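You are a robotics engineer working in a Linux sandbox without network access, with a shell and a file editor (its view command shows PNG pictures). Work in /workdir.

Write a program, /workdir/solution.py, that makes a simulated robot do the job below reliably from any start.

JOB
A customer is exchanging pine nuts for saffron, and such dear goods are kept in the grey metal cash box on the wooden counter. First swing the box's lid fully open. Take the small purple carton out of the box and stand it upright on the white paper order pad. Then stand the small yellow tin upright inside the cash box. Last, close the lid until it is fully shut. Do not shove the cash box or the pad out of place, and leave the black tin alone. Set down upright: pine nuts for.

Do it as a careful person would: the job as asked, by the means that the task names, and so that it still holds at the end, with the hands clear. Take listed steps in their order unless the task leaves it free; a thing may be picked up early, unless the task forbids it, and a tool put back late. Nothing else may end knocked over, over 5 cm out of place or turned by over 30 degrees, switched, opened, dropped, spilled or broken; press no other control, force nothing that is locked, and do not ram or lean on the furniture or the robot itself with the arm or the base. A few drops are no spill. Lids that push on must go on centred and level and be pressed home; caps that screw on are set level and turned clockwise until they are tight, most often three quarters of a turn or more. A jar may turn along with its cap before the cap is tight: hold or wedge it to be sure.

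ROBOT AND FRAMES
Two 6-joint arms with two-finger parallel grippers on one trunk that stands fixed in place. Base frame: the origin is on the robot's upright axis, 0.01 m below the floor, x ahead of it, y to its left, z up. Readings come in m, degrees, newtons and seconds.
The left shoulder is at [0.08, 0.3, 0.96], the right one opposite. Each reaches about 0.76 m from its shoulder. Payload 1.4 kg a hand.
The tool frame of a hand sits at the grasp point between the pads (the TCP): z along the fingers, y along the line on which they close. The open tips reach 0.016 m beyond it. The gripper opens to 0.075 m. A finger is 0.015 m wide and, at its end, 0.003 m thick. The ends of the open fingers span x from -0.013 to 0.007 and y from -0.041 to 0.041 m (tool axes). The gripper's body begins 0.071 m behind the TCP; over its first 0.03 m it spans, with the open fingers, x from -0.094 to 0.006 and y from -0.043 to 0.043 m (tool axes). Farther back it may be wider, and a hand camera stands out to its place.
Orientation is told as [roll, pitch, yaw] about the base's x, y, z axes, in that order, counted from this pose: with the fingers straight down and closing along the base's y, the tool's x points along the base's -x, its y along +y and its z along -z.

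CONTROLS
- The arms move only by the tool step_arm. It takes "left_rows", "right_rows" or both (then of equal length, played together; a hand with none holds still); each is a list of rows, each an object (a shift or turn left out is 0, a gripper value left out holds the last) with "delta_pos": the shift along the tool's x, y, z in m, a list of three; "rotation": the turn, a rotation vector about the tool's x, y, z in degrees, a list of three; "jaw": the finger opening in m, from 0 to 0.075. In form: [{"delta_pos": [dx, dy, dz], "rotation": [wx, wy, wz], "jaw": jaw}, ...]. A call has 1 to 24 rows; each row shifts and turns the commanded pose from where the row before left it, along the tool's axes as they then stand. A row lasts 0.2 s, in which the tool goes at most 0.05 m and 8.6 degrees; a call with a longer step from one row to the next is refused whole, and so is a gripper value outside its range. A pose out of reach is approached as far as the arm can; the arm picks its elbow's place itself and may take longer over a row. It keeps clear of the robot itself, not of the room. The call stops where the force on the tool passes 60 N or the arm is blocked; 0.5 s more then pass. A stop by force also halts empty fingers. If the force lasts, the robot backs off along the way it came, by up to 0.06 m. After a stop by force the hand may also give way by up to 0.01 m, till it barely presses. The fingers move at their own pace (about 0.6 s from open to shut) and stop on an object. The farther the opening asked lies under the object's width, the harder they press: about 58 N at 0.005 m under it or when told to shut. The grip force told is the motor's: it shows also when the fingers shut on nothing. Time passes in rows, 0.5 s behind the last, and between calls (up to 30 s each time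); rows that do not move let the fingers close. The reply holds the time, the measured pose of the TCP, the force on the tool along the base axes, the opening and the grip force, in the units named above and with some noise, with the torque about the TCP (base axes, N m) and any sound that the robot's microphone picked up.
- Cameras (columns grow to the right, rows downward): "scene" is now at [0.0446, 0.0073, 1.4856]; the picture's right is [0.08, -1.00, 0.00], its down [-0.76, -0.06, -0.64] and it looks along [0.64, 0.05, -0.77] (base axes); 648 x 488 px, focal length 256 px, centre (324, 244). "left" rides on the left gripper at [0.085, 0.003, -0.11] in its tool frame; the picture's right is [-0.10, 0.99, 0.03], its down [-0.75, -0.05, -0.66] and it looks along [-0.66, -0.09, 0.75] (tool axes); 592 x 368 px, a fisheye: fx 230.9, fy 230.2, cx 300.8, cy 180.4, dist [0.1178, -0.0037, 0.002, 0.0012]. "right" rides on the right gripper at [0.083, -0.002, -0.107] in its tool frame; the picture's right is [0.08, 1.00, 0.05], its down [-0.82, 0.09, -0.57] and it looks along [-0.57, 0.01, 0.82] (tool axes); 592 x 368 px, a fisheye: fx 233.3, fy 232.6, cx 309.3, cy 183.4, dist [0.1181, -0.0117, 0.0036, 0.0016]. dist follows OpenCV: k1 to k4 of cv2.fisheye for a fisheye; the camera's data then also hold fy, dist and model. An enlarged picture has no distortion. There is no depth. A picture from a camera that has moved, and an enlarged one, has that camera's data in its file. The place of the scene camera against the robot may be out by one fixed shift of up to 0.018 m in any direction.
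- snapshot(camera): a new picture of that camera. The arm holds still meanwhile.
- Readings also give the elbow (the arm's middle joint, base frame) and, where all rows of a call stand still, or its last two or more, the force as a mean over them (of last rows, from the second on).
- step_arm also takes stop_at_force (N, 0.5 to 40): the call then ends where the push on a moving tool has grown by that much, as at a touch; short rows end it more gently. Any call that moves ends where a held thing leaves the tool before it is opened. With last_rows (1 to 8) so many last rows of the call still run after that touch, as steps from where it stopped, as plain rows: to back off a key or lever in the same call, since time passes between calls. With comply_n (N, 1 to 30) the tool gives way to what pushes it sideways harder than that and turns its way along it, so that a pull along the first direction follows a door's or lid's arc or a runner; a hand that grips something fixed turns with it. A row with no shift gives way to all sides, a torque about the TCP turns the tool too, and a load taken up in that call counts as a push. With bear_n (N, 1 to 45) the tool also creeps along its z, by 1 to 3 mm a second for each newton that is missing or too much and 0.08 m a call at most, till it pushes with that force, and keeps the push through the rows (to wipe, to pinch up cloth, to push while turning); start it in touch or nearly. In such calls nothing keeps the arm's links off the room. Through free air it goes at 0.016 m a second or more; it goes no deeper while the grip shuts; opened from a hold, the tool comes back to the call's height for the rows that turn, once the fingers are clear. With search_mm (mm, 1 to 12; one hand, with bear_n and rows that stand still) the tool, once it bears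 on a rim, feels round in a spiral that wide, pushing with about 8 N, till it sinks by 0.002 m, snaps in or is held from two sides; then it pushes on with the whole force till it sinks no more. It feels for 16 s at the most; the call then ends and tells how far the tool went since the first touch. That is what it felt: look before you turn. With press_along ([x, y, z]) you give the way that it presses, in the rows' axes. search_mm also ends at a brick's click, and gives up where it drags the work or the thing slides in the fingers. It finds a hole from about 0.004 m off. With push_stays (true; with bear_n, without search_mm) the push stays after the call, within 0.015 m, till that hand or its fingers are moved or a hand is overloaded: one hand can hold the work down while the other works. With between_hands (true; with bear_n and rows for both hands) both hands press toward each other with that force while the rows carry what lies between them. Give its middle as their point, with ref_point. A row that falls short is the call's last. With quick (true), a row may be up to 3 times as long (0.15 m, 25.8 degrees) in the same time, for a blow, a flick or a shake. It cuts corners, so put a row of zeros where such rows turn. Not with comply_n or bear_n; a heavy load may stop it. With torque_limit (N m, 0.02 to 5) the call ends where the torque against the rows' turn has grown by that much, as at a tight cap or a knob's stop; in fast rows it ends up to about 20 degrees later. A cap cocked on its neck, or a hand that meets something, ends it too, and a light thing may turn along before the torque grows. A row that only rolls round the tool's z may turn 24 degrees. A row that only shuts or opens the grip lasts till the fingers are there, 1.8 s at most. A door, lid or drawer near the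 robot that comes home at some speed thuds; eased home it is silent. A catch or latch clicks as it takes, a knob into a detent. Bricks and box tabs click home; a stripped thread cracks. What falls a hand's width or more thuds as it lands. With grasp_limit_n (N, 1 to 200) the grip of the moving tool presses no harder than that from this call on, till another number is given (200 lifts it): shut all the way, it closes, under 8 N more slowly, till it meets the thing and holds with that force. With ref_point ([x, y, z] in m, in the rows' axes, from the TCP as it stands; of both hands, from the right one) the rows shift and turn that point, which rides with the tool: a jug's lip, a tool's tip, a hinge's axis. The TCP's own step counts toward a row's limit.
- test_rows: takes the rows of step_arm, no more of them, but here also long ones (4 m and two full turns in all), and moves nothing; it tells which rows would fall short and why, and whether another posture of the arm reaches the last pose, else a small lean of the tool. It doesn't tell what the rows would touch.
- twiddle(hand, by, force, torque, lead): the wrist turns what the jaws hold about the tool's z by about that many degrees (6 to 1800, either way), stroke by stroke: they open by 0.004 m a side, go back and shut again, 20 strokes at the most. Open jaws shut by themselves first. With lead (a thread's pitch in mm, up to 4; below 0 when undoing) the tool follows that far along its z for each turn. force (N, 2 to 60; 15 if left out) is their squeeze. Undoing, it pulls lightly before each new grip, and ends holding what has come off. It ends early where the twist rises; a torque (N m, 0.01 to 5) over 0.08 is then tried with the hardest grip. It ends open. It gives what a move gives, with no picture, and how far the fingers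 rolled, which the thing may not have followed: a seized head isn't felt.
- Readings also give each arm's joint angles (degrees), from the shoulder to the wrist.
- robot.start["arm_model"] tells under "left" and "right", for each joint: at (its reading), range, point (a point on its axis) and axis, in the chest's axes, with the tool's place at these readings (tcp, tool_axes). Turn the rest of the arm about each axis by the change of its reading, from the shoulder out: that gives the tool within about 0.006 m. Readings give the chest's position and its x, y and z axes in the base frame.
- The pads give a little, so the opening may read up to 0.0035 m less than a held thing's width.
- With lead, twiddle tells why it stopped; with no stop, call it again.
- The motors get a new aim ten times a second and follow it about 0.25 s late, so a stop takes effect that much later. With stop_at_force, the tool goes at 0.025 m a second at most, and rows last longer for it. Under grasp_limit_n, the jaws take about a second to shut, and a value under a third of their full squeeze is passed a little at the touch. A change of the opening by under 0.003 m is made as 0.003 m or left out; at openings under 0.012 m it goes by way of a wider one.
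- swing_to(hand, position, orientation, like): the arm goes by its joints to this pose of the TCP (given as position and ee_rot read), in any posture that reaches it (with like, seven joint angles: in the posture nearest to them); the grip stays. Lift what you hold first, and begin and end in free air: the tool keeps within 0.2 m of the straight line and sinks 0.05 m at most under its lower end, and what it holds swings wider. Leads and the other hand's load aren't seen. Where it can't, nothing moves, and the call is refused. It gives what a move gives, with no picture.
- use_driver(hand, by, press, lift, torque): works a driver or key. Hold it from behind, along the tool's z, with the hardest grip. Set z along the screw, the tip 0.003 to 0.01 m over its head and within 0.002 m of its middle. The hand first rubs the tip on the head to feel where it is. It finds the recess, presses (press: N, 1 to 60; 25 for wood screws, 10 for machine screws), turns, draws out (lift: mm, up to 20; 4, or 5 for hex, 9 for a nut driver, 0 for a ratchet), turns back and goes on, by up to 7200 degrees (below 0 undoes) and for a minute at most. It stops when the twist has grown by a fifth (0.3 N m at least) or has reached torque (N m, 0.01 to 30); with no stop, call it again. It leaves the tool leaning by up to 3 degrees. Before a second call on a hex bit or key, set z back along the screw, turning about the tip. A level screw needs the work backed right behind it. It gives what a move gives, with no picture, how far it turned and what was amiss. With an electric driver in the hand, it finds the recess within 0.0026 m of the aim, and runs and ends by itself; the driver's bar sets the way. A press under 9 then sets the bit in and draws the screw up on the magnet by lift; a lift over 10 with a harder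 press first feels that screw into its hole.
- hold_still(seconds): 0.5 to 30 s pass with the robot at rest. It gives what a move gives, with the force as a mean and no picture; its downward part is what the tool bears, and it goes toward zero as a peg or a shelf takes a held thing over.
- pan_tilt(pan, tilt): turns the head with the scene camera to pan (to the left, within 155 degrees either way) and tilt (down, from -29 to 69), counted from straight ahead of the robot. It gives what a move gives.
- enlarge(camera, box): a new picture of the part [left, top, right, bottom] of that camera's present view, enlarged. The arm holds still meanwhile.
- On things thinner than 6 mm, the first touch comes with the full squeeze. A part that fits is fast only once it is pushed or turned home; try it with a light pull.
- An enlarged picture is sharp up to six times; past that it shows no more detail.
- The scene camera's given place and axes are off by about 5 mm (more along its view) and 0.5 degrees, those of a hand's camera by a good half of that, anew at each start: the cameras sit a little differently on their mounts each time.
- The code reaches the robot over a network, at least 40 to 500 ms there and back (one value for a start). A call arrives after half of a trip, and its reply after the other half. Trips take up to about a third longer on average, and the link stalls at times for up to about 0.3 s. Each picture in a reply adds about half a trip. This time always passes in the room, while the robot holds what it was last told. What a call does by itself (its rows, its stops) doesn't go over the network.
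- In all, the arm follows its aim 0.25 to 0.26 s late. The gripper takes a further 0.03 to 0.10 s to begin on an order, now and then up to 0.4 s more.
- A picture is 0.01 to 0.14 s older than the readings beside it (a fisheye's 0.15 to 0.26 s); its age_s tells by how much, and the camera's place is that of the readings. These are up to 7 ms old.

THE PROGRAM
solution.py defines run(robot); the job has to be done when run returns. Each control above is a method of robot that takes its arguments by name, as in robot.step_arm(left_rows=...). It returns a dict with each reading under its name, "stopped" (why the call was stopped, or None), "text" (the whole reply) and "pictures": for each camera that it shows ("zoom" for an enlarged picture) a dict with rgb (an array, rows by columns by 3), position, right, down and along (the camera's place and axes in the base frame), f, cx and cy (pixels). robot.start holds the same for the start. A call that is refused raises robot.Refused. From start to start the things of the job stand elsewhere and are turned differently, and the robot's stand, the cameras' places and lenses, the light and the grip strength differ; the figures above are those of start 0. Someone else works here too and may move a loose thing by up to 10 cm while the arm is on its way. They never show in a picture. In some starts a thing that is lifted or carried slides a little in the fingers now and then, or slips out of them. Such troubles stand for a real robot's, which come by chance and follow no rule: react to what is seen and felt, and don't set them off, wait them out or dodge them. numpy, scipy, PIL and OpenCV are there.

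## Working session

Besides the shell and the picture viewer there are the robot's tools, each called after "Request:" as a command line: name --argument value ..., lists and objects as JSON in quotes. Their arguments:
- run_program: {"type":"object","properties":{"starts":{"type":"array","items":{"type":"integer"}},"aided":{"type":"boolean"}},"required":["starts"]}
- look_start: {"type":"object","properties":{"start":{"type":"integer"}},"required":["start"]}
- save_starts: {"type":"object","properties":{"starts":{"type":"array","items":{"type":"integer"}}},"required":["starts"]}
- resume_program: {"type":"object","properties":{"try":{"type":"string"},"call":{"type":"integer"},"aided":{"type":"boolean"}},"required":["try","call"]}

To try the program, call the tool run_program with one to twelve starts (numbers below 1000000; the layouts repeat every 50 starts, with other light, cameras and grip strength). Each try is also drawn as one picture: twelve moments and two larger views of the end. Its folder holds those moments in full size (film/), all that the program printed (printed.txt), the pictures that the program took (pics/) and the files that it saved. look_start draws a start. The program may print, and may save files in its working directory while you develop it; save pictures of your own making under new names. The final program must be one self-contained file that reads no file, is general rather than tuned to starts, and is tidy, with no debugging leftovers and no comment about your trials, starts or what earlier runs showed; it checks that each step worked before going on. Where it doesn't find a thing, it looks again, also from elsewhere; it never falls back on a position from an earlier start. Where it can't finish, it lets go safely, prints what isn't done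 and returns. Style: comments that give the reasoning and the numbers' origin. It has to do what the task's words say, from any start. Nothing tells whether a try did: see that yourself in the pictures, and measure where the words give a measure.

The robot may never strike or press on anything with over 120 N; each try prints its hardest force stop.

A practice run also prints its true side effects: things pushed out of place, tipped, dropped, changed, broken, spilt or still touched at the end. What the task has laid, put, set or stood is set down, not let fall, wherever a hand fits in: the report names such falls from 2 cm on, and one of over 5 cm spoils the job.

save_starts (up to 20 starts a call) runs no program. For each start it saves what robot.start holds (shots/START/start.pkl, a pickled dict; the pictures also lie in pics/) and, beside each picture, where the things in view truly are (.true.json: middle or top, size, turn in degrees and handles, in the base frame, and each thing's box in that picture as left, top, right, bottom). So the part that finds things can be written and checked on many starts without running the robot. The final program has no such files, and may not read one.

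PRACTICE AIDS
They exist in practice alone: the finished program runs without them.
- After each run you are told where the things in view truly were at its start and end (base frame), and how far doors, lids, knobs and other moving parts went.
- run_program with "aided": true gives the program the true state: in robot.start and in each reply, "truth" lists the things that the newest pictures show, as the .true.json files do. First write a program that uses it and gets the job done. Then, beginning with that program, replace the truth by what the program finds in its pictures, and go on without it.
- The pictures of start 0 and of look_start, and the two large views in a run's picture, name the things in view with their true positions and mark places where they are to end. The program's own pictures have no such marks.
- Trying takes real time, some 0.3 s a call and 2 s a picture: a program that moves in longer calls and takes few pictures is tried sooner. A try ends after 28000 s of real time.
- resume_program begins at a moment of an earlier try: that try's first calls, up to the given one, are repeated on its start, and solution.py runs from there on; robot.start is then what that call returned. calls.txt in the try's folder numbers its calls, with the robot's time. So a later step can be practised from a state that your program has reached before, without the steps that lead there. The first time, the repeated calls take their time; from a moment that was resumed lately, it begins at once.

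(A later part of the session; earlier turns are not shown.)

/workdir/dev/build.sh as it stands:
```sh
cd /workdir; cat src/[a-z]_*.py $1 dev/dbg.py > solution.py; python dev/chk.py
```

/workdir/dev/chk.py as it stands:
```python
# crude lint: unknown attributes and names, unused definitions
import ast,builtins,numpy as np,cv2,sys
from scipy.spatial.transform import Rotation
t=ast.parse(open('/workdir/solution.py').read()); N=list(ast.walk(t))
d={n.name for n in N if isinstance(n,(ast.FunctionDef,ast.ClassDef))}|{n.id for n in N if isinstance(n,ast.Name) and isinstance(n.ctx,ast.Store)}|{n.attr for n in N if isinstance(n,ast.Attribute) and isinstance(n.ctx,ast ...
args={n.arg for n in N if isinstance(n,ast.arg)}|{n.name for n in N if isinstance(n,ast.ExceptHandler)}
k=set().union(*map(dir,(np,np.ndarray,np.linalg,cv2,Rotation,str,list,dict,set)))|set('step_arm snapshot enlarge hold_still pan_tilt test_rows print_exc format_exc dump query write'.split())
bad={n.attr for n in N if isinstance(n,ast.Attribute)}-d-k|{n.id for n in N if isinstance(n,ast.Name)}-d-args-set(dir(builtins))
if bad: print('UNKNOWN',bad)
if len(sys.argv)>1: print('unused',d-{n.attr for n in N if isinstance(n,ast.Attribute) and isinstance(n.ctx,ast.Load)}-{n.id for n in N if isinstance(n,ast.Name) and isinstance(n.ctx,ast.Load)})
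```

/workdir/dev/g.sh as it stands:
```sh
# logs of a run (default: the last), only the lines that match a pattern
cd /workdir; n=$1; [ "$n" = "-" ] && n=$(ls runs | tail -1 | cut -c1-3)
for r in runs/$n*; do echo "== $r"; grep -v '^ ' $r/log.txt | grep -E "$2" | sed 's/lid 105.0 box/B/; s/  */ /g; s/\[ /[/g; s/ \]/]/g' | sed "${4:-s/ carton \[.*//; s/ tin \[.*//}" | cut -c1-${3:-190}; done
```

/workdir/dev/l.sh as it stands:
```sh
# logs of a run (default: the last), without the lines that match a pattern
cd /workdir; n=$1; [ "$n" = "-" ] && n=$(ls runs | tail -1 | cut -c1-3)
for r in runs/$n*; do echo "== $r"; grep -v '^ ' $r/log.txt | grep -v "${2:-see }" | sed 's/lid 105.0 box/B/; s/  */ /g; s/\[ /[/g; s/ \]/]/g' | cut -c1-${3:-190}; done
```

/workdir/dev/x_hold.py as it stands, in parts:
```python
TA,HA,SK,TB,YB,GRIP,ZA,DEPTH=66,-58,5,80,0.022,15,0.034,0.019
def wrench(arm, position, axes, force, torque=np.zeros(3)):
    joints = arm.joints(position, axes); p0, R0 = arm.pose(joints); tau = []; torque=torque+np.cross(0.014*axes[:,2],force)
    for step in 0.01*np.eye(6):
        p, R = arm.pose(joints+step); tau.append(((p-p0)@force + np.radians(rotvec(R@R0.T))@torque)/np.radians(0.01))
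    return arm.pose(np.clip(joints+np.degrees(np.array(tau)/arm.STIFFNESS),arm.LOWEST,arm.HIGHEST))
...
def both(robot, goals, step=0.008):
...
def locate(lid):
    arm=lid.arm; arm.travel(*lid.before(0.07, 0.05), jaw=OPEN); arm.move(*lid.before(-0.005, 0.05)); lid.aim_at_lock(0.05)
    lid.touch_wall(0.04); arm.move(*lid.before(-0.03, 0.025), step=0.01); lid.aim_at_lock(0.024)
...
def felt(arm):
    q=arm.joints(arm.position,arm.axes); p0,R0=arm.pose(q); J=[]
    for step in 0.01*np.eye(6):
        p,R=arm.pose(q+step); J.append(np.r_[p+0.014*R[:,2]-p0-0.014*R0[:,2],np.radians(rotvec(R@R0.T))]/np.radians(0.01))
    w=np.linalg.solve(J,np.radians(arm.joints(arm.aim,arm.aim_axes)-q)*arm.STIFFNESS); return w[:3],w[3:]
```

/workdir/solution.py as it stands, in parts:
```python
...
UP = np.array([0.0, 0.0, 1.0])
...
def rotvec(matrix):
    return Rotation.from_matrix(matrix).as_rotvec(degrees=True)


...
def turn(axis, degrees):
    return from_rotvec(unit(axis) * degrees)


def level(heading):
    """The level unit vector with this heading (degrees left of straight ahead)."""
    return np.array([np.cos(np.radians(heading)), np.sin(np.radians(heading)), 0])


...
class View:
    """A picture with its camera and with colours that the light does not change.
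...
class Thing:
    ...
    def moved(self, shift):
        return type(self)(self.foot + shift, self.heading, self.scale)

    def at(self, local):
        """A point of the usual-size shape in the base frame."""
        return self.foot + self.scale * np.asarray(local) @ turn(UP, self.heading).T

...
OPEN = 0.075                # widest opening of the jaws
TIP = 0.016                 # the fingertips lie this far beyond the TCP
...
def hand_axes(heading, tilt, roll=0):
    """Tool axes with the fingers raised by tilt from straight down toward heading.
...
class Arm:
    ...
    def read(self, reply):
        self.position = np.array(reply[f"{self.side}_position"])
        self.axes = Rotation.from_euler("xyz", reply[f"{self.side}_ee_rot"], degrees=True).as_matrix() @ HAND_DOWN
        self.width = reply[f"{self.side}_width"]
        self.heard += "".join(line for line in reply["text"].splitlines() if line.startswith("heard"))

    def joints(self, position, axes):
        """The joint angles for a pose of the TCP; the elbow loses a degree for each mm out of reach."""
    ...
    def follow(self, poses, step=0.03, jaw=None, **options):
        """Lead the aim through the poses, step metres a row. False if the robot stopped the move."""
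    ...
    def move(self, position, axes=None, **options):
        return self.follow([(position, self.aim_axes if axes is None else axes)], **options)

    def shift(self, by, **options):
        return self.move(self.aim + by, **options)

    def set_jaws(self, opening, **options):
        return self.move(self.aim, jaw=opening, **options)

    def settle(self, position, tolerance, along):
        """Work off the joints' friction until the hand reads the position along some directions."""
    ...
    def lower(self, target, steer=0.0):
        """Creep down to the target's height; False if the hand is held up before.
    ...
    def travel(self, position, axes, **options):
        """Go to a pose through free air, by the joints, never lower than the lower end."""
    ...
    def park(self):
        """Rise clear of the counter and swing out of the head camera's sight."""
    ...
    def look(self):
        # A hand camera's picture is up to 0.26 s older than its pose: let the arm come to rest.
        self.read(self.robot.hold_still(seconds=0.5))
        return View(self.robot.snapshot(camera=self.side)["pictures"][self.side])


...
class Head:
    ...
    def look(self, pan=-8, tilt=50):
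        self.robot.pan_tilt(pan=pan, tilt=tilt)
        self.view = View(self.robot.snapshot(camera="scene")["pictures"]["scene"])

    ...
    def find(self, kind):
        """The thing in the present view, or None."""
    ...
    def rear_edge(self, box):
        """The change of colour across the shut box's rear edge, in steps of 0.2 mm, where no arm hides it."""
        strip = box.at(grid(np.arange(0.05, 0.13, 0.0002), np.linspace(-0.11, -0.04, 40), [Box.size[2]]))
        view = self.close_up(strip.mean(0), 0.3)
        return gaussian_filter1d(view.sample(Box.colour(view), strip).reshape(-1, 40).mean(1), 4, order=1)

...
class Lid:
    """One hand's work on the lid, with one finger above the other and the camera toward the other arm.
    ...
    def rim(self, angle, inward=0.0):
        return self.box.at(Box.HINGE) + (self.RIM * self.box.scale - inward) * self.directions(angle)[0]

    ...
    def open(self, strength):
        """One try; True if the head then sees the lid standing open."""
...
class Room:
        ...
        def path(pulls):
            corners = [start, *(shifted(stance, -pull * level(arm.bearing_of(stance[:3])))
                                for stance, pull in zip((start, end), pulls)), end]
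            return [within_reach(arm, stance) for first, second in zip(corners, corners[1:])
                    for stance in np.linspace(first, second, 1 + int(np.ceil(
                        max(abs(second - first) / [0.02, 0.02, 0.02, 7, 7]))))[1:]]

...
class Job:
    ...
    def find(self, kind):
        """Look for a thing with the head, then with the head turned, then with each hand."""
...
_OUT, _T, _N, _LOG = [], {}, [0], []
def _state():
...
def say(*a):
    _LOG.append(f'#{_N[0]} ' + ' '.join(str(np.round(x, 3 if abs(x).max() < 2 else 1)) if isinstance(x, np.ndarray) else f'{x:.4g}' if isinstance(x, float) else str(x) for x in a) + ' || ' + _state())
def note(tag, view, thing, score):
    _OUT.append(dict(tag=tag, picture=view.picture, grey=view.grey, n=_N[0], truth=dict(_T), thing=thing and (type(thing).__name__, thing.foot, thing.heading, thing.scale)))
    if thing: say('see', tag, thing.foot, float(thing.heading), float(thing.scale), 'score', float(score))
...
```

```bash
cd /workdir && sh dev/l.sh 062 'see |lock shift' 170 | head -90
```

```text
== runs/062_start57
#7 see cash box [0.553 0.031 0.9] 4.757 0.8971 score 0.7917 || lid -0.0 box 0,0 y0 t0 carton [0.565, 0.028, 0.926] t0 y95 tin [0.529, -0.283, 0.921] t0 y-80
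#12 see lock [0.475 0.012 0.918] 4.757 0.8971 score 0.7675 || lid -0.0 box 0,0 y0 t0
#12 lock shift [1. -11.6 0.] 0.7675 || lid -0.0 box 0,0 y0 t0
#54 touched 1.4 [34.4 3. 3.4] || lid -0.0 box 1,-1 y0 t0 carton [0.566, 0.028, 0.926] t0 y95
#57 see lock [0.509 0.022 0.905] 4.757 0.8971 score 0.6705 || lid -0.0 box 1,-1 y0 t0
#57 lock shift [-0.6 6.6 -13.3] 0.6705 || lid -0.0 box 1,-1 y0 t0
#66 see lock [0.474 0.021 0.94] 4.757 0.8971 score 0.9899 || lid -0.0 box 1,-1 y0 t0
#66 lock shift [0.3 -3.3 21.7] 0.9899 || lid -0.0 box 1,-1 y0 t0
#100 touched 1.8 [16.1 1.2 3.9] || lid -0.0 box 3,0 y0 t0 carton [0.568, 0.028, 0.926] t0 y95
#103 see lock [0.489 0.034 0.935] 4.757 0.8971 score 0.9113 || lid -0.0 box 3,0 y0 t0
#103 lock shift [-1. 11.6 -5.] 0.9113 || lid -0.0 box 3,0 y0 t0
#106 at lip [-2.9 -1.8 0.6] || lid -0.0 box 3,0 y0 t0
#107 lip 0.0085 [-3.2 -1.3 -1.8] [57.2 37.5 101.5 -32.8 -51.3 -77.3] || lid 0.0 box 3,0 y0 t0
#111 A at [3.3 3.2 -6.4] [-6.1 27. 92.4 21.3 -46.7 -13.4] || lid 0.0 box 3,0 y0 t0
#113 L 2 6 [-0. -1. 0.] [-2. 5. 2.] 8.4 [0.8 -0.2 0.8] [0.1, -4.4, -1.6] -36 30 || lid 0.0 box 3,0 y0 t0
#115 L 3 12 [-2. -3. -4.] [-3. 7. 3.] 8.4 [1.1 -0.5 1.1] [-2.5, -12.7, -3.1] -38 60 || lid 0.0 box 3,0 y0 t0
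#120 L 4 12 [-2. -3. -4.] [-2. 6. 4.] 8.4 [1.3 -0.6 1.] [-0.8, -10.5, -4.8] -39 64 || lid 0.0 box 3,0 y0 t0
#122 L 6 12 [-2. -3. -4.] [-2. 6. 5.] 8.4 [1.4 -0.6 1.] [-2.4, -10.2, -6.4] -40 72 || lid 0.0 box 3,0 y0 t0
#124 L 8 12 [-2. -3. -5.] [-2. 6. 6.] 8.4 [1.5 -0.7 1.] [0.0, -9.4, -8.9] -41 82 || lid 0.0 box 3,0 y0 t0
#126 L 10 12 [-3. -3. -5.] [-2. 6. 7.] 8.4 [1.5 -0.7 0.9] [0.0, -8.8, -6.7] -43 93 || lid 0.0 box 3,0 y0 t0
#128 L 11 12 [-3. -3. -5.] [-1. 6. 8.] 8.4 [1.6 -0.7 0.8] [-1.0, -12.0, -10.5] -43 98 || lid 0.0 box 3,0 y0 t0
#130 L 12 14 [-3. -4. -6.] [-1. 7. 8.] 8.4 [1.8 -0.6 0.9] [0.6, -11.7, -12.6] -44 110 || lid 0.0 box 3,0 y0 t0
#132 L 13 15 [-4. -5. -6.] [-1. 7. 9.] 8.4 [1.9 -0.7 1.] [3.2, -6.2, -13.9] -45 121 || lid 0.0 box 3,0 y0 t0
#134 L 14 17 [-14. -10. -24.] [0. 9. 23.] 7.9 [2.6 -1.8 1.] [2.0, -11.0, -12.4] -46 122 || lid 0.7 box 3,-1 y-2 t5 carton [0.569, 0.028, 0.934] t5 y93
#135 end || lid 0.7 box 3,-1 y-2 t5
== runs/062_start64
#7 see cash box [0.555 -0.036 0.9] 4.268 1.03 score 0.925 || lid -0.0 box 0,0 y0 t0 carton [0.536, -0.038, 0.931] t0 y95 tin [0.487, -0.267, 0.928] t0 y-156
#12 see lock [0.465 -0.047 0.927] 4.268 1.03 score 0.8754 || lid -0.0 box 0,0 y0 t0
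#12 lock shift [0.4 -5. 6.7] 0.8754 || lid -0.0 box 0,0 y0 t0
#38 touched 2.2 [0.848 0.111 1.355] || lid -0.0 box 2,-1 y0 t0 carton [0.538, -0.039, 0.931] t0 y95
#41 see lock [0.466 -0.049 0.927] 4.268 1.03 score 0.7023 || lid -0.0 box 2,-1 y0 t0
#41 lock shift [0.124 -1.662 0.] 0.7023 || lid -0.0 box 2,-1 y0 t0
#50 see lock [0.465 -0.047 0.921] 4.268 1.03 score 0.842 || lid -0.0 box 2,-1 y0 t0
#50 lock shift [0.4 -5. 0.] 0.842 || lid -0.0 box 2,-1 y0 t0
#82 touched 2 [12.3 1.8 2.8] || lid -0.0 box 4,0 y0 t0 carton [0.541, -0.038, 0.931] t0 y95
#85 see lock [0.476 -0.04 0.914] 4.268 1.03 score 0.8003 || lid -0.0 box 4,0 y0 t0
#85 lock shift [-0.5 6.6 -6.7] 0.8003 || lid -0.0 box 4,0 y0 t0
#90 at lip [-3.9 -0.5 5.5] || lid -0.0 box 4,0 y0 t0
#91 lip 0.0084 [-3.5 -0.5 0.5] [53. 29. 121.6 -45.7 -47.7 -78.8] || lid -0.0 box 4,0 y0 t0
#95 A at [1.1 2.9 -9.2] [-14.3 18.7 99.2 17.1 -41.5 -21.4] || lid -0.0 box 4,0 y0 t0
#97 L 2 6 [-0. -1. 0.] [-2. 4. 0.] 8.4 [1.1 -0.3 0.6] [-1.1, -4.5, -3.8] -47 31 || lid 0.0 box 4,0 y0 t0
#99 L 3 12 [-2. -4. -5.] [-3. 5. 1.] 8.4 [1.3 -0.3 0.9] [-2.0, -11.2, -2.7] -49 62 || lid -0.0 box 4,0 y0 t0
#104 L 4 12 [-2. -4. -4.] [-2. 5. 1.] 8.4 [1.3 -0.4 0.9] [-2.2, -10.4, -4.6] -49 66 || lid 0.0 box 4,0 y0 t0
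#106 L 6 12 [-2. -4. -5.] [-2. 5. 2.] 8.4 [1.4 -0.4 0.8] [-0.6, -9.6, -7.5] -51 74 || lid 0.0 box 4,0 y0 t0
#108 L 8 12 [-2. -4. -5.] [-2. 5. 2.] 8.4 [1.5 -0.5 0.7] [-0.5, -10.5, -8.4] -52 84 || lid 0.0 box 4,0 y0 t0
#110 L 10 12 [-3. -4. -6.] [-2. 5. 3.] 8.4 [1.6 -0.5 0.6] [-1.0, -11.5, -14.5] -53 94 || lid 0.0 box 4,-1 y0 t0
#112 L 11 12 [-3. -4. -6.] [-2. 5. 3.] 8.4 [1.7 -0.4 0.6] [-1.7, -10.7, -12.5] -54 100 || lid 0.0 box 4,-1 y0 t0
#114 L 12 14 [-4. -4. -6.] [-2. 5. 3.] 8.4 [1.7 -0.4 0.6] [-0.9, -12.0, -12.9] -55 111 || lid 0.0 box 4,-1 y0 t0
#116 L 13 15 [-9. -6. -17.] [-2. 6. 6.] 8.7 [2. -0.5 0.5] [-1.4, -14.9, -18.0] -56 121 || lid 0.0 box 4,0 y0 t1 carton [0.541, -0.038, 0.932] t1 y95
#118 L 14 17 [-9. -7. -18.] [-2. 6. 6.] 8.4 [2.1 -0.5 0.5] [-0.1, -12.1, -12.1] -57 133 || lid 0.0 box 4,-1 y0 t1
#120 L 15 19 [-10. -7. -18.] [-2. 6. 6.] 8.4 [2.2 -0.5 0.6] [0.0, -14.8, -15.3] -58 145 || lid 0.0 box 4,-1 y0 t1
#122 L 16 20 [-10. -8. -18.] [-2. 7. 6.] 8.4 [2.4 -0.6 0.6] [0.4, -14.4, -16.7] -59 156 || lid 0.0 box 4,-1 y0 t1
#124 L 17 22 [-10. -8. -18.] [-2. 7. 7.] 8.4 [2.5 -0.6 0.7] [-0.3, -17.0, -17.2] -60 168 || lid 0.0 box 4,-1 y0 t1
#125 TEST left hand would fall short: row 2 (row 2: the arm would meet the other arm; short by 0.003 m and 1.0 degrees; no clear posture reaches the last pose from here; 
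#126 L 18 24 [-11. -8. -18.] [-2. 7. 7.] 8.4 [2.6 -0.7 0.7] [-0.4, -18.4, -21.2] -61 180 || lid 0.0 box 4,-1 y0 t1
#128 !! stopped in row 2 (right hand): the arm was blocked; the commanded pose is now the measured one [] || lid 0.0 box 4,-1 y0 t0 carton [0.54, -0.038, 0.931] t0 y95
#128 L 19 25 [-8. -3. -19.] [-3. 2. 0.] 8.7 [1. 0.4 -0.7] [0.4, -2.3, -3.6] -63 200 || lid 0.0 box 4,-1 y0 t0
#129 end || lid -0.0 box 4,-1 y0 t0
== runs/062_start65
#7 see cash box [0.476 0.129 0.9] -0.9342 0.9586 score 0.7167 || lid -0.0 box 0,0 y0 t0 carton [0.472, 0.125, 0.934] t0 y89 tin [0.432, -0.126, 0.931] t0 y-48
#11 see lock [0.391 0.12 0.939] -0.9342 0.9586 score 0.6271 || lid -0.0 box 0,0 y0 t0
#11 lock shift [-0.2 -10. 20.] 0.6271 || lid -0.0 box 0,0 y0 t0
#43 touched 3.4 [13.7 -1. -3.3] || lid -0.0 box 3,-1 y1 t0 carton [0.475, 0.124, 0.934] t0 y90
#46 see lock [0.405 0.12 0.938] -0.9342 0.9586 score 0.5333 || lid -0.0 box 3,-1 y1 t0
#46 lock shift [0. 0. -1.667] 0.5333 || lid -0.0 box 3,-1 y1 t0
#55 see lock [0.391 0.12 0.928] -0.9342 0.9586 score 0.8717 || lid -0.0 box 3,-1 y1 t0
#55 lock shift [-0.2 -10. 8.3] 0.8717 || lid -0.0 box 3,-1 y1 t0
#99 touched 2.4 [26.2 0.7 2.6] || lid -0.0 box 6,0 y0 t0 carton [0.478, 0.125, 0.934] t0 y89
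#102 see lock [0.418 0.13 0.919] -0.9342 0.9586 score 0.7718 || lid -0.0 box 6,0 y0 t0
#102 lock shift [0.2 10. -8.3] 0.7718 || lid -0.0 box 6,0 y0 t0
#105 at lip [-5.8 -1.7 1.2] || lid -0.0 box 6,0 y0 t0
#106 lip 0.0077 [-5.5 -0.7 0.8] [69.9 53.1 72.3 -7.2 -68.5 -63.5] || lid 0.0 box 6,0 y0 t0
#110 A at [8.2 6.8 -0.9] [9.9 14.6 98.1 53. -56.9 18.1] || lid -0.0 box 6,0 y0 t0
#112 L 2 6 [0. -1. 0.] [-3. 3. 1.] 7.7 [1.6 0.1 0.4] [-0.2, -2.5, -3.0] -10 23 || lid 0.0 box 6,0 y0 t0
#114 L 3 12 [-2. -3. -1.] [-4. 4. 1.] 7.7 [1.8 0.2 0.6] [-1.5, -11.6, -4.7] -12 47 || lid 0.0 box 6,0 y0 t0
#119 L 4 12 [-1. -3. -1.] [-3. 4. 2.] 7.7 [1.8 0.2 0.5] [0.0, -9.4, -6.0] -12 49 || lid 0.0 box 6,0 y0 t0
#121 L 6 12 [-2. -3. -2.] [-3. 4. 2.] 7.7 [1.9 0.2 0.5] [-1.1, -11.1, -7.1] -13 56 || lid 0.0 box 6,0 y0 t0
#123 L 8 12 [-4. -3. -4.] [-3. 3. 3.] 7.7 [2. 0.1 0.3] [-1.0, -10.1, -8.1] -13 64 || lid 0.1 box 6,0 y0 t0
#125 L 10 12 [-3. -3. -4.] [-3. 3. 4.] 7.7 [2.1 0.1 0.3] [-1.9, -13.4, -10.4] -13 73 || lid 0.1 box 6,0 y0 t0
#127 L 11 12 [-3. -3. -4.] [-3. 3. 4.] 7.7 [2.1 0.1 0.2] [-1.3, -16.4, -12.1] -14 78 || lid 0.1 box 6,0 y0 t0
#129 L 12 14 [-9. -4. -20.] [-2. 4. 10.] 7.7 [2.3 -0.3 -0.2] [0.3, -9.2, -7.9] -14 82 || lid 0.1 box 7,-1 y0 t2 carton [0.479, 0.125, 0.938] t2 y89
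#131 L 13 15 [-11. -6. -24.] [-1. 4. 13.] 7.7 [2.5 -0.4 -0.2] [-0.5, -15.9, -12.6] -15 89 || lid 0.1 box 6,-1 y0 t3 carton [0.479, 0.125, 0.94] t3 y89
#133 L 14 17 [-13. -7. -28.] [-1. 4. 18.] 7.7 [2.8 -0.8 -0.1] [4.9, -1.5, -12.4] -16 94 || lid 0.1 box 6,-1 y0 t5 carton [0.479, 0.124, 0.942] t5 y89
#134 end || lid 0.1 box 6,-1 y0 t5
```

```bash
cd /workdir; for r in 053_start57 054_start57 055_start57 056_start57 057_start62 058_start64 059_start57 060_start57 061_start64 062_start57; do echo "== $r"; grep -E "^TA,|ax=hand_axes" runs/$r/solution.py | cut -c1-230; done; sh dev/g.sh 057 '^#[0-9]+ (L |A at|lip)' 150 | head -50
```

```text
== 053_start57
    ax=hand_axes(box.heading-65,70,-70); tip=la.box.at((-0.060,0.127,0.036)); pa=tip-TIP*ax[:,2]
== 054_start57
    ax=hand_axes(box.heading-65,70,-70); tip=la.box.at((-0.040,0.127,0.040)); pa=tip-TIP*ax[:,2]
== 055_start57
    ax=hand_axes(box.heading-45,58); tip=la.box.at((-0.050,0.127,0.045)); pa=tip-ax@[0,OPEN/2,TIP]
== 056_start57
    ax=hand_axes(box.heading-45,61); tip=la.box.at((-0.050,0.127,0.048)); pa=tip-ax@[0,OPEN/2,TIP]
== 057_start62
TA,HA,SK,TB,YB,GRIP,ZA,DEPTH=52,-45,25,82,0.02,15,0.036,0.021
    ax=hand_axes(box.heading+HA,TA); dg=level(box.heading+HA); pa=la.box.at((-0.083,0.124,ZA))+DEPTH*dg-TIP*ax[:,2]
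== 058_start64
== 059_start57
TA,HA,SK,TB,YB,GRIP,ZA,DEPTH=58,-45,23,77,0.022,15,0.042,0.019
    ax=hand_axes(box.heading+HA,TA); dg=level(box.heading+HA); pa=la.box.at((-0.083,0.124,ZA))+DEPTH*dg-TIP*ax[:,2]
== 060_start57
TA,HA,SK,TB,YB,GRIP,ZA,DEPTH=58,-65,20,80,0.024,15,0.043,0.019
== 061_start64
== 062_start57
TA,HA,SK,TB,YB,GRIP,ZA,DEPTH=58,-70,0,80,0.022,15,0.044,0.019
== runs/057_start62
#76 lip 0.0082 [-2.4 -1.2 1.4] [38.1 24.6 133.4 -59.4 -20.6 93.] || lid 0.1 box 6,-1 y0 t0
#77 A at [-0.9 -1.1 -2.4] || lid 0.1 box 6,-1 y0 t0
#82 L 4 [-0. -1. 0.] 27.2 [-0. 1. 3.] 7.8 || lid 0.2 box 8,-3 y0 t0
#84 L 6 [-1. 0. -1.] 25.2 [0. 0. 4.] 7.8 || lid 0.2 box 8,-3 y0 t0
#85 L 8 [-2. 1. -2.] 24.8 [0. 1. 6.] 7.8 || lid 0.4 box 8,-3 y0 t1
#86 L 9 [1. 5. -6.] 19.7 [1. 1. 15.] 7.1 || lid 5.4 box 7,-2 y-1 t0
== runs/057_start64
#83 lip 0.009 [-1.576 0.48 0.977] [28.4 19.9 142.2 -64.2 0.9 89.9] || lid 0.0 box 3,0 y0 t0
#84 A at [1.7 -0.3 -2.5] || lid 0.0 box 3,0 y0 t0
#89 L 4 [-0. -1. -0.] 57.6 [-3. 4. 2.] 8.7 || lid 0.0 box 3,0 y0 t0
#91 L 6 [-5. 3. -6.] 42.6 [-3. 3. 3.] 8.7 || lid 0.1 box 3,0 y0 t0
#92 L 8 [-10. 7. -13.] 26.7 [-3. 3. 4.] 8.7 || lid 0.1 box 3,0 y0 t0
#93 L 9 [-11. 7. -14.] 26.7 [-3. 4. 5.] 8.7 || lid 0.1 box 3,0 y0 t0
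#94 L 10 [-11. 7. -14.] 26.7 [-3. 4. 5.] 8.7 || lid 0.1 box 3,0 y0 t0
#95 L 11 [-11. 6. -14.] 26.7 [-3. 5. 6.] 8.7 || lid 0.1 box 3,0 y0 t0
#96 L 12 [-11. 6. -14.] 26.7 [-3. 5. 6.] 8.7 || lid 0.1 box 3,0 y0 t0
#97 L 13 [-12. 6. -15.] 26.7 [-3. 5. 7.] 8.7 || lid 0.1 box 3,0 y0 t0
#98 L 14 [-12. 6. -15.] 26.7 [-4. 5. 7.] 8.7 || lid 0.1 box 3,0 y0 t0
#99 L 15 [-12. 5. -15.] 26.7 [-4. 5. 8.] 8.7 || lid 0.1 box 3,0 y0 t0
#100 L 16 [-12. 5. -16.] 26.7 [-4. 6. 9.] 8.7 || lid 0.1 box 2,0 y0 t0
#101 L 17 [-13. 5. -18.] 26.4 [-4. 6. 9.] 8.7 || lid 0.1 box 2,0 y0 t0
#102 L 18 [-13. 5. -20.] 26.4 [-5. 7. 10.] 8.7 || lid 0.1 box 2,0 y0 t0
#103 L 19 [-13. 14. -31.] 17.4 [-5. 7. 1.] 8.7 || lid 0.0 box -1,1 y-3 t0
#104 L 20 [-13. 14. -31.] 17.1 [-6. 8. 2.] 8.7 || lid 0.0 box -1,1 y-3 t0
#105 L 22 [-14. 14. -32.] 16.8 [-6. 8. 2.] 8.7 || lid 0.0 box -1,1 y-3 t0
#106 L 24 [-14. 14. -33.] 16.8 [-6. 10. 2.] 8.7 || lid 0.0 box -1,1 y-3 t0
== runs/057_start65
#98 lip 0.0084 [-1.839 0.268 -0.193] [58. 28.9 122.5 -51.8 -33.6 95.4] || lid 0.0 box 5,1 y0 t1
#99 A at [-3.2 0.2 -6.6] || lid 0.0 box 5,0 y0 t1
#104 L 4 [-1. -0. -1.] 48.7 [-4. 2. 2.] 8.4 || lid 0.1 box 5,0 y0 t0
#106 L 6 [-5. 3. -5.] 37.8 [-3. 2. 3.] 8.4 || lid 0.1 box 5,0 y0 t0
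#107 L 8 [-8. 7. -10.] 26 [-3. 2. 4.] 8.1 || lid 0.1 box 5,0 y0 t0
#108 L 9 [-9. 7. -12.] 24.8 [-3. 3. 4.] 8.1 || lid 0.1 box 5,0 y0 t0
#109 L 10 [-9. 7. -12.] 24.5 [-4. 3. 5.] 8.1 || lid 0.1 box 5,0 y0 t0
#110 L 11 [-10. 7. -12.] 24.5 [-4. 3. 6.] 8.1 || lid 0.1 box 5,0 y0 t1
#111 L 12 [-10. 6. -13.] 24.2 [-4. 4. 7.] 8.1 || lid 0.1 box 5,0 y0 t1
#112 L 13 [-10. 6. -13.] 24.2 [-5. 4. 8.] 8.1 || lid 0.1 box 5,0 y0 t1
#113 L 14 [-10. 6. -13.] 24.2 [-5. 5. 9.] 7.7 || lid 0.1 box 5,1 y0 t2
#114 L 15 [-11. 6. -14.] 24.2 [-5. 5. 10.] 7.7 || lid 0.1 box 5,1 y0 t2
#115 L 16 [-12. 6. -14.] 23.9 [-5. 6. 11.] 7.7 || lid 0.1 box 5,1 y0 t2
#116 L 17 [-9. 9. -11.] 22.9 [-4. 2. -0.] 8.1 || lid -0.0 box 3,-1 y-1 t0
#117 L 18 [-9. 10. -11.] 22.6 [-4. 2. 0.] 8.1 || lid 0.0 box 3,-1 y-1 t0
#118 L 19 [-9. 9. -11.] 22.3 [-4. 3. 1.] 8.1 || lid 0.0 box 3,-1 y-1 t0
#119 L 20 [-9. 9. -12.] 22.3 [-4. 3. 1.] 8.1 || lid 0.0 box 3,-1 y-1 t0
#120 L 22 [-8. 12. -12.] 22 [-3. 7. 2.] 8.1 || lid 0.0 box 4,2 y-2 t0
#121 L 24 [-7. 14. -13.] 21.1 [-3. 11. 5.] 7.7 || lid 0.0 box 5,4 y-2 t2
== runs/057_start79
#71 lip 0 [-0.2 1.3 10.8] [35.3 43.9 96.6 -42.5 -2.4 90.3] || lid -0.0 box 4,1 y-1 t0
#72 A at [0.3 -1.6 -3.3] || lid -0.0 box 4,1 y-1 t0
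```

```bash
cd /workdir && sed -n '/^TA,HA/,/^import pickle/p' runs/062_start57/solution.py | sed -n '/^def run/,/^def felt/p'; sed -n '/^TA,HA/,/^import pickle/p' runs/060_start57/solution.py | grep -n "ax=" | cut -c1-220
```

```text
def run(robot):
    job=Job(robot); job.right.park(); job.left.park(); box=job.find(Box); A,B=job.left,job.right
    la,lb=Lid(job.arms,job.head,box),Lid(job.arms,job.head,box); la.arm,la.skew,lb.arm,lb.skew=A,-10,B,SK
    lb.flip=-1; u,v=level(box.heading),level(box.heading+90)
    locate(la); A.move(*la.before(0.07,0.05))
    ax=min((hand_axes(box.heading+HA,TA,r) for r in (55,-55)),key=lambda a:a[2,1]); pa=la.box.at((-0.058,0.124,ZA))-ax@[0,OPEN/2,TIP]
    A.travel(pa+0.04*v+0.09*UP,ax); A.move(pa+0.025*v,ax); A.settle(pa,0.002,np.array([u,UP]))
    locate(lb)
    bx=hand_axes(box.heading+lb.skew,TB,-90); pb=lb.rim(0)+0.006*UP+YB*v-TIP*bx[:,2]
    B.move(pb-0.02*u,bx,jaw=0.03,step=0.01); B.settle(pb,0.0015,UP[None]); B.shift(((pb-B.aim)@u+0.0)*u,step=0.005); say('at lip',(B.position-pb)*1000)
    B.set_jaws(0,grasp_limit_n=200); say('lip',B.width,(B.position-pb)*1000,B.joints(pb,bx)); pb=B.position; bx=B.axes
    for i in range(4): A.shift(-0.009*v,step=0.005)
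    say('A at',(A.position-pa)*1000,A.joints(pa,ax)); pa=A.position; ax=A.axes; B.heard=''
    def pull(P,D,L):
        F=P*(-v-0.05*u); FA=F-D*UP+min(P/3,5)*ax[:,2]; R=turn(v,0.08*L); tip=pb+0.014*bx[:,2]
        r=both(robot,{A:wrench(A,pa,ax,FA,np.cross(OPEN/2*ax[:,1],FA)),B:wrench(B,tip-0.014*R@bx[:,2],R@bx,L*UP-0.85*F,0.02*L*v+0.015*L*u)})
        say('L',L,round(P),np.round((A.position-pa)*1000),np.round((B.position-pb)*1000),B.width*1000,np.round(rotvec(B.axes@bx.T),1),r['right_ft_force'],round(B.joints(B.aim,B.aim_axes)[3]),round(np.linalg.norm(B.aim-B.position)*1000))
        return _T['cash box lid']['now']>2 or _T['cash box']['tilt']>4 or B.width<0.003 or r['stopped']
    pull(6,0,2); pull(12,3,3)
    A.look(); note('A',View(robot.enlarge(camera='left',box=[160,70,400,220])['pictures']['zoom']),None,0)
    for L in (4,6,8,*range(10,30)):
        D=min(max(1.3*L-7,0.5*L),19)
        if pull(max(D/0.8+3,12),D,L): break
    pic(job,box,'L'); print('RES L',L,_state()[:50],B.width,A.width)
def felt(arm):
29:    ax=min((hand_axes(box.heading+HA,TA,r) for r in (55,-55)),key=lambda a:a[2,1]); pa=la.box.at((-0.058,0.124,ZA))-ax@[0,OPEN/2,TIP]
36:    say('A at',(A.position-pa)*1000,A.joints(pa,ax)); pa=A.position; ax=A.axes; B.heard=''
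```

```bash
cd /workdir && python - <<'E'
s=open('dev/x_hold.py').read()
a=s.index('def run(robot):'); b=s.index('def felt(arm):')
new='''def creep(job,box,arm):
    edge=job.head.rear_edge(box)
    for _ in range(24):
        arm.shift(0.004*level(box.heading))
        if np.correlate(job.head.rear_edge(box), edge, "full").argmax() - len(edge) + 1>=3: return
def run(robot):
    job=Job(robot); job.right.park(); job.left.park(); box=job.find(Box); A,B=job.left,job.right
    lb=Lid(job.arms,job.head,box); lb.arm,lb.skew=B,SK
    lb.flip=-1; u,v=level(box.heading),level(box.heading+90)
    ax=hand_axes(box.heading+HA,TA,RA); tipo=ax@[0,OPEN/2,TIP]; own=box
    top=own.at((-0.04,0.085,0.087))-tipo
    A.travel(top+0.07*UP,ax); A.move(top+0.035*UP,step=0.01); A.lower(top-0.04*UP); own=own.moved((A.position-top)[2]*UP); say('top',(A.position-top)*1000)
    front=own.at((-0.085,0.085,0.062))-tipo
    A.follow([(own.at((-0.04,0.085,0.11))-tipo,ax),(front+0.045*UP-0.045*u,ax),(front-0.04*u,ax)],step=0.015); creep(job,box,A); say('front',(A.position-front)*1000)
    own=own.moved(((A.position-front)@u+0.012)*u)
    pa=own.at((-0.058,0.125,ZA))-tipo
    A.follow([(own.at(p)-tipo,ax) for p in ((-0.115,0.085,0.062),(-0.115,0.155,0.055),(-0.058,0.155,ZA))],step=0.012); A.settle(pa,0.002,np.array([u,UP]))
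    locate(lb)
    bx=hand_axes(box.heading+lb.skew,TB,-90); pb=lb.rim(0)+0.006*UP+YB*v-TIP*bx[:,2]
    B.move(pb-0.02*u,bx,jaw=0.03,step=0.01); B.settle(pb,0.0015,UP[None]); B.shift(((pb-B.aim)@u+0.003)*u,step=0.005); say('at lip',(B.position-pb)*1000)
    B.set_jaws(0,grasp_limit_n=200); say('lip',B.width,(B.position-pb)*1000,B.joints(pb,bx)); pb=B.position; bx=B.axes
    A.shift(-0.04*v,step=0.005)
    say('A at',(A.position-pa)*1000,A.joints(pa,ax)); pa=A.position; ax=A.axes; B.heard=''
    def pull(P,D,L):
        F=P*(-v-0.05*u); FA=F-D*UP+min(P/3,5)*level(box.heading+HA); R=turn(v,0.08*L); tip=pb+0.014*bx[:,2]
        r=both(robot,{A:wrench(A,pa,ax,FA,np.cross(OPEN/2*ax[:,1],FA)),B:wrench(B,tip-0.014*R@bx[:,2],R@bx,L*UP-0.85*F,0.02*L*v+0.015*L*u)})
        say('L',L,round(P),np.round((A.position-pa)*1000),np.round((B.position-pb)*1000),B.width*1000,np.round(rotvec(B.axes@bx.T),1),round(np.linalg.norm(A.aim-A.position)*1000),round(np.linalg.norm(B.aim-B.position)*1000))
        return _T['cash box lid']['now']>2.5 or _T['cash box']['tilt']>4 or B.width<0.003 or r['stopped']
    pull(6,0,2); pull(12,3,3)
    A.look(); note('A',View(robot.enlarge(camera='left',box=[160,70,400,220])['pictures']['zoom']),None,0)
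    for L in (4,6,8,*range(9,30)):
        D=min(max(1.3*L-7,0.5*L),17)
        if pull(max(D/0.65+2,12),D,L): break
    note('A',View(robot.enlarge(camera='left',box=[160,70,400,220])['pictures']['zoom']),None,0); print('RES L',L,_state()[:50],B.width,A.width)
'''
s=s[:a]+new+s[b:]
s=s.replace('TA,HA,SK,TB,YB,GRIP,ZA,DEPTH=66,-58,5,80,0.022,15,0.034,0.019','TA,HA,RA,SK,TB,YB,ZA=58,-68,-30,0,80,0.02,0.038')
open('dev/x_hold.py','w').write(s)
E
sh dev/build.sh dev/x_hold.py; python - <<'E'
import sys; sys.path.insert(0,'/workdir')
from solution import *
print(hand_axes(-68,58,-30).T)
E
```

```text
[[-0.636  0.238 -0.734]
 [ 0.704  0.57  -0.424]
 [ 0.318 -0.786 -0.53 ]]
```

Request:
run_program --starts '[57,64,65,59]' --aided true

```text
start 57: the program ran to its end; ended at 109 s after 141 calls; force stops 0; side effects: cash box is still touched; cash box lid is still touched; picture: runs/064_start57/film.png
truly, at the start (base frame, m): cash box lid middle [0.581, 0.03, 0.965], turned to -0.0 degrees (shut 0.0, open 105.0); saffron carton middle [0.565, 0.028, 0.926], turned 95.0 degrees; order pad middle [0.631, -0.208, 0.896], turned 97.0 degrees; pine nut tin middle [0.529, -0.283, 0.921], turned -80.0 degrees; pepper tin middle [0.439, -0.346, 0.921], turned 68.0 degrees; cash box middle [0.584, 0.03, 0.917], turned -85.0 degrees; cash register void key middle [0.671, -0.401, 1.061], slid to -0.0 (shut 0.0, open 0.004); cash register drawer release key middle [0.672, -0.453, 1.061], slid to -0.0 (shut 0.0, open 0.004)
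truly, at the end (base frame, m): cash box lid middle [0.585, 0.028, 0.965], turned to 0.0 degrees (shut 0.0, open 105.0); saffron carton middle [0.568, 0.027, 0.926], turned 94.0 degrees; order pad middle [0.631, -0.208, 0.896], turned 97.0 degrees; pine nut tin middle [0.529, -0.283, 0.921], turned -80.0 degrees; cash box middle [0.587, 0.028, 0.918], turned -86.0 degrees; pepper tin middle [0.439, -0.346, 0.921], turned 68.0 degrees
truly, parts that move: cash box lid turns from 0 (shut) to 105 (open) degrees: -0 at the start, -0 to 0.1 on the way, 0 at the end; cash register void key slides from 0 (shut) to 4 (open) mm: -0 at the start, -0 to -0 on the way, -0 at the end; cash register drawer release key slides from 0 (shut) to 4 (open) mm: -0 at the start, -0 to -0 on the way, -0 at the end; cash register bag key slides from 0 (shut) to 4 (open) mm: -0 at the start, -0 to -0 on the way, -0 at the end; cash register total key slides from 0 (shut) to 4 (open) mm: -0 at the start, -0 to -0 on the way, -0 at the end; cash register juice key slides from 0 (shut) to 4 (open) mm: -0 at the start, -0 to -0 on the way, -0 at the end; cash register granita key slides from 0 (shut) to 4 (open) mm: -0 at the start, -0 to -0 on the way, -0 at the end; cash register wine key slides from 0 (shut) to 4 (open) mm: -0 at the start, -0 to -0 on the way, -0 at the end
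RES L 12 lid 0.0 box 3,-2 y-1 t0 0.0084 0.075

start 64: the program ran to its end; ended at 98 s after 123 calls; force stops 0; side effects: cash box lid is still touched; picture: runs/064_start64/film.png
truly, at the start (base frame, m): cash box lid middle [0.555, -0.036, 0.979], turned to -0.0 degrees (shut 0.0, open 105.0); saffron carton middle [0.536, -0.038, 0.931], turned 95.0 degrees; order pad middle [0.632, -0.275, 0.902], turned 98.0 degrees; pine nut tin middle [0.487, -0.267, 0.928], turned -156.0 degrees; pepper tin middle [0.393, -0.384, 0.928], turned 119.0 degrees; cash box middle [0.558, -0.036, 0.926], turned -85.0 degrees; cash register void key middle [0.616, -0.449, 1.066], slid to -0.0 (shut 0.0, open 0.004); cash register drawer release key middle [0.613, -0.501, 1.066], slid to -0.0 (shut 0.0, open 0.004)
truly, at the end (base frame, m): cash box lid middle [0.558, -0.037, 0.98], turned to 0.0 degrees (shut 0.0, open 105.0); saffron carton middle [0.539, -0.038, 0.931], turned 94.0 degrees; order pad middle [0.632, -0.275, 0.902], turned 98.0 degrees; pine nut tin middle [0.487, -0.267, 0.928], turned -156.0 degrees; cash box middle [0.56, -0.037, 0.926], turned -86.0 degrees; pepper tin middle [0.393, -0.384, 0.928], turned 119.0 degrees
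truly, parts that move: cash box lid turns from 0 (shut) to 105 (open) degrees: -0 at the start, -0 to 0.1 on the way, 0 at the end; cash register void key slides from 0 (shut) to 4 (open) mm: -0 at the start, -0 to -0 on the way, -0 at the end; cash register drawer release key slides from 0 (shut) to 4 (open) mm: -0 at the start, -0 to -0 on the way, -0 at the end; cash register bag key slides from 0 (shut) to 4 (open) mm: -0 at the start, -0 to -0 on the way, -0 at the end; cash register total key slides from 0 (shut) to 4 (open) mm: -0 at the start, -0 to -0 on the way, -0 at the end; cash register juice key slides from 0 (shut) to 4 (open) mm: -0 at the start, -0 to -0 on the way, -0 at the end; cash register chestnuts key slides from 0 (shut) to 4 (open) mm: -0 at the start, -0 to -0 on the way, -0 at the end; cash register drawer slides from 0 (shut) to 240 (open) mm: 0 at the start, 0 to 0 on the way, 0 at the end
RES L 15 lid 0.0 box 2,-1 y-1 t0 0.009 0.0747

start 65: the program ran to its end; ended at 132 s after 142 calls; force stops 0; side effects: cash box is still touched; cash box lid is still touched; picture: runs/064_start65/film.png
truly, at the start (base frame, m): cash box lid middle [0.49, 0.125, 0.976], turned to -0.0 degrees (shut 0.0, open 105.0); saffron carton middle [0.472, 0.125, 0.934], turned 89.0 degrees; order pad middle [0.599, -0.167, 0.904], turned -144.0 degrees; pine nut tin middle [0.432, -0.126, 0.931], turned -48.0 degrees; pepper tin middle [0.408, -0.267, 0.931], turned 105.0 degrees; cash box middle [0.492, 0.125, 0.927], turned -91.0 degrees; cash register drawer middle [0.648, -0.487, 0.934], slid to 0.0 (shut 0.0, open 0.24); cash register void key middle [0.627, -0.338, 1.069], slid to -0.0 (shut 0.0, open 0.004); cash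 register drawer release key middle [0.631, -0.39, 1.069], slid to -0.0 (shut 0.0, open 0.004); cash register total key middle [0.64, -0.494, 1.069], slid to -0.0 (shut 0.0, open 0.004); cash register bag key middle [0.676, -0.334, 1.069], slid to -0.0 (shut 0.0, open 0.004); cash register juice key middle [0.681, -0.386, 1.069], slid to -0.0 (shut 0.0, open 0.004); cash register chestnuts key middle [0.685, -0.437, 1.069], slid to -0.0 (shut 0.0, open 0.004)
truly, at the end (base frame, m): cash box lid middle [0.498, 0.123, 0.983], turned to 0.1 degrees (shut 0.0, open 105.0); saffron carton middle [0.477, 0.124, 0.942], turned 87.0 degrees; order pad middle [0.599, -0.167, 0.904], turned -144.0 degrees; pine nut tin middle [0.432, -0.126, 0.931], turned -48.0 degrees; cash box middle [0.496, 0.123, 0.933], turned -93.0 degrees; pepper tin middle [0.408, -0.267, 0.931], turned 105.0 degrees
truly, parts that move: cash box lid turns from 0 (shut) to 105 (open) degrees: -0 at the start, -0 to 0.1 on the way, 0.1 at the end; cash register drawer slides from 0 (shut) to 240 (open) mm: 0 at the start, 0 to 0 on the way, 0 at the end; cash register void key slides from 0 (shut) to 4 (open) mm: -0 at the start, -0 to -0 on the way, -0 at the end; cash register drawer release key slides from 0 (shut) to 4 (open) mm: -0 at the start, -0 to -0 on the way, -0 at the end; cash register total key slides from 0 (shut) to 4 (open) mm: -0 at the start, -0 to -0 on the way, -0 at the end; cash register bag key slides from 0 (shut) to 4 (open) mm: -0 at the start, -0 to -0 on the way, -0 at the end; cash register juice key slides from 0 (shut) to 4 (open) mm: -0 at the start, -0 to -0 on the way, -0 at the end; cash register chestnuts key slides from 0 (shut) to 4 (open) mm: -0 at the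 start, -0 to -0 on the way, -0 at the end
RES L 12 lid 0.1 box 4,-2 y-2 t5 0.0077 0.075

start 59: the program ran to its end; ended at 102 s after 118 calls; force stops 0; side effects: cash box is still touched; cash box lid is still touched; picture: runs/064_start59/film.png
truly, at the start (base frame, m): cash box lid middle [0.569, -0.012, 0.987], turned to -0.0 degrees (shut 0.0, open 105.0); saffron carton middle [0.55, -0.008, 0.94], turned 78.0 degrees; order pad middle [0.604, -0.312, 0.91], turned -43.0 degrees; pine nut tin middle [0.379, -0.145, 0.936], turned -16.0 degrees; pepper tin middle [0.388, -0.39, 0.936], turned 93.0 degrees; cash box middle [0.571, -0.012, 0.934], turned -102.0 degrees; cash register void key middle [0.611, -0.491, 1.074], slid to -0.0 (shut 0.0, open 0.004)
truly, at the end (base frame, m): cash box lid middle [0.576, -0.015, 0.994], turned to 0.1 degrees (shut 0.0, open 105.0); saffron carton middle [0.544, 0.06, 0.951], turned 78.0 degrees; order pad middle [0.604, -0.312, 0.91], turned -43.0 degrees; pine nut tin middle [0.379, -0.145, 0.936], turned -16.0 degrees; cash box middle [0.574, -0.014, 0.94], turned -103.0 degrees; pepper tin middle [0.388, -0.39, 0.936], turned 93.0 degrees
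truly, parts that move: cash box lid turns from 0 (shut) to 105 (open) degrees: -0 at the start, -0 to 0.1 on the way, 0.1 at the end; cash register void key slides from 0 (shut) to 4 (open) mm: -0 at the start, -0 to -0 on the way, -0 at the end; cash register drawer release key slides from 0 (shut) to 4 (open) mm: -0 at the start, -0 to -0 on the way, -0 at the end; cash register total key slides from 0 (shut) to 4 (open) mm: -0 at the start, -0 to -0 on the way, -0 at the end; cash register bag key slides from 0 (shut) to 4 (open) mm: -0 at the start, -0 to -0 on the way, -0 at the end; cash register juice key slides from 0 (shut) to 4 (open) mm: -0 at the start, -0 to -0 on the way, -0 at the end; cash register chestnuts key slides from 0 (shut) to 4 (open) mm: -0 at the start, -0 to -0 on the way, -0 at the end; cash register drawer slides from 0 (shut) to 240 (open) mm: 0 at the start, 0 to 0 on the way, 0 at the end
RES L 11 lid 0.1 box 3,-2 y-1 t5 0.0087 0.075
```

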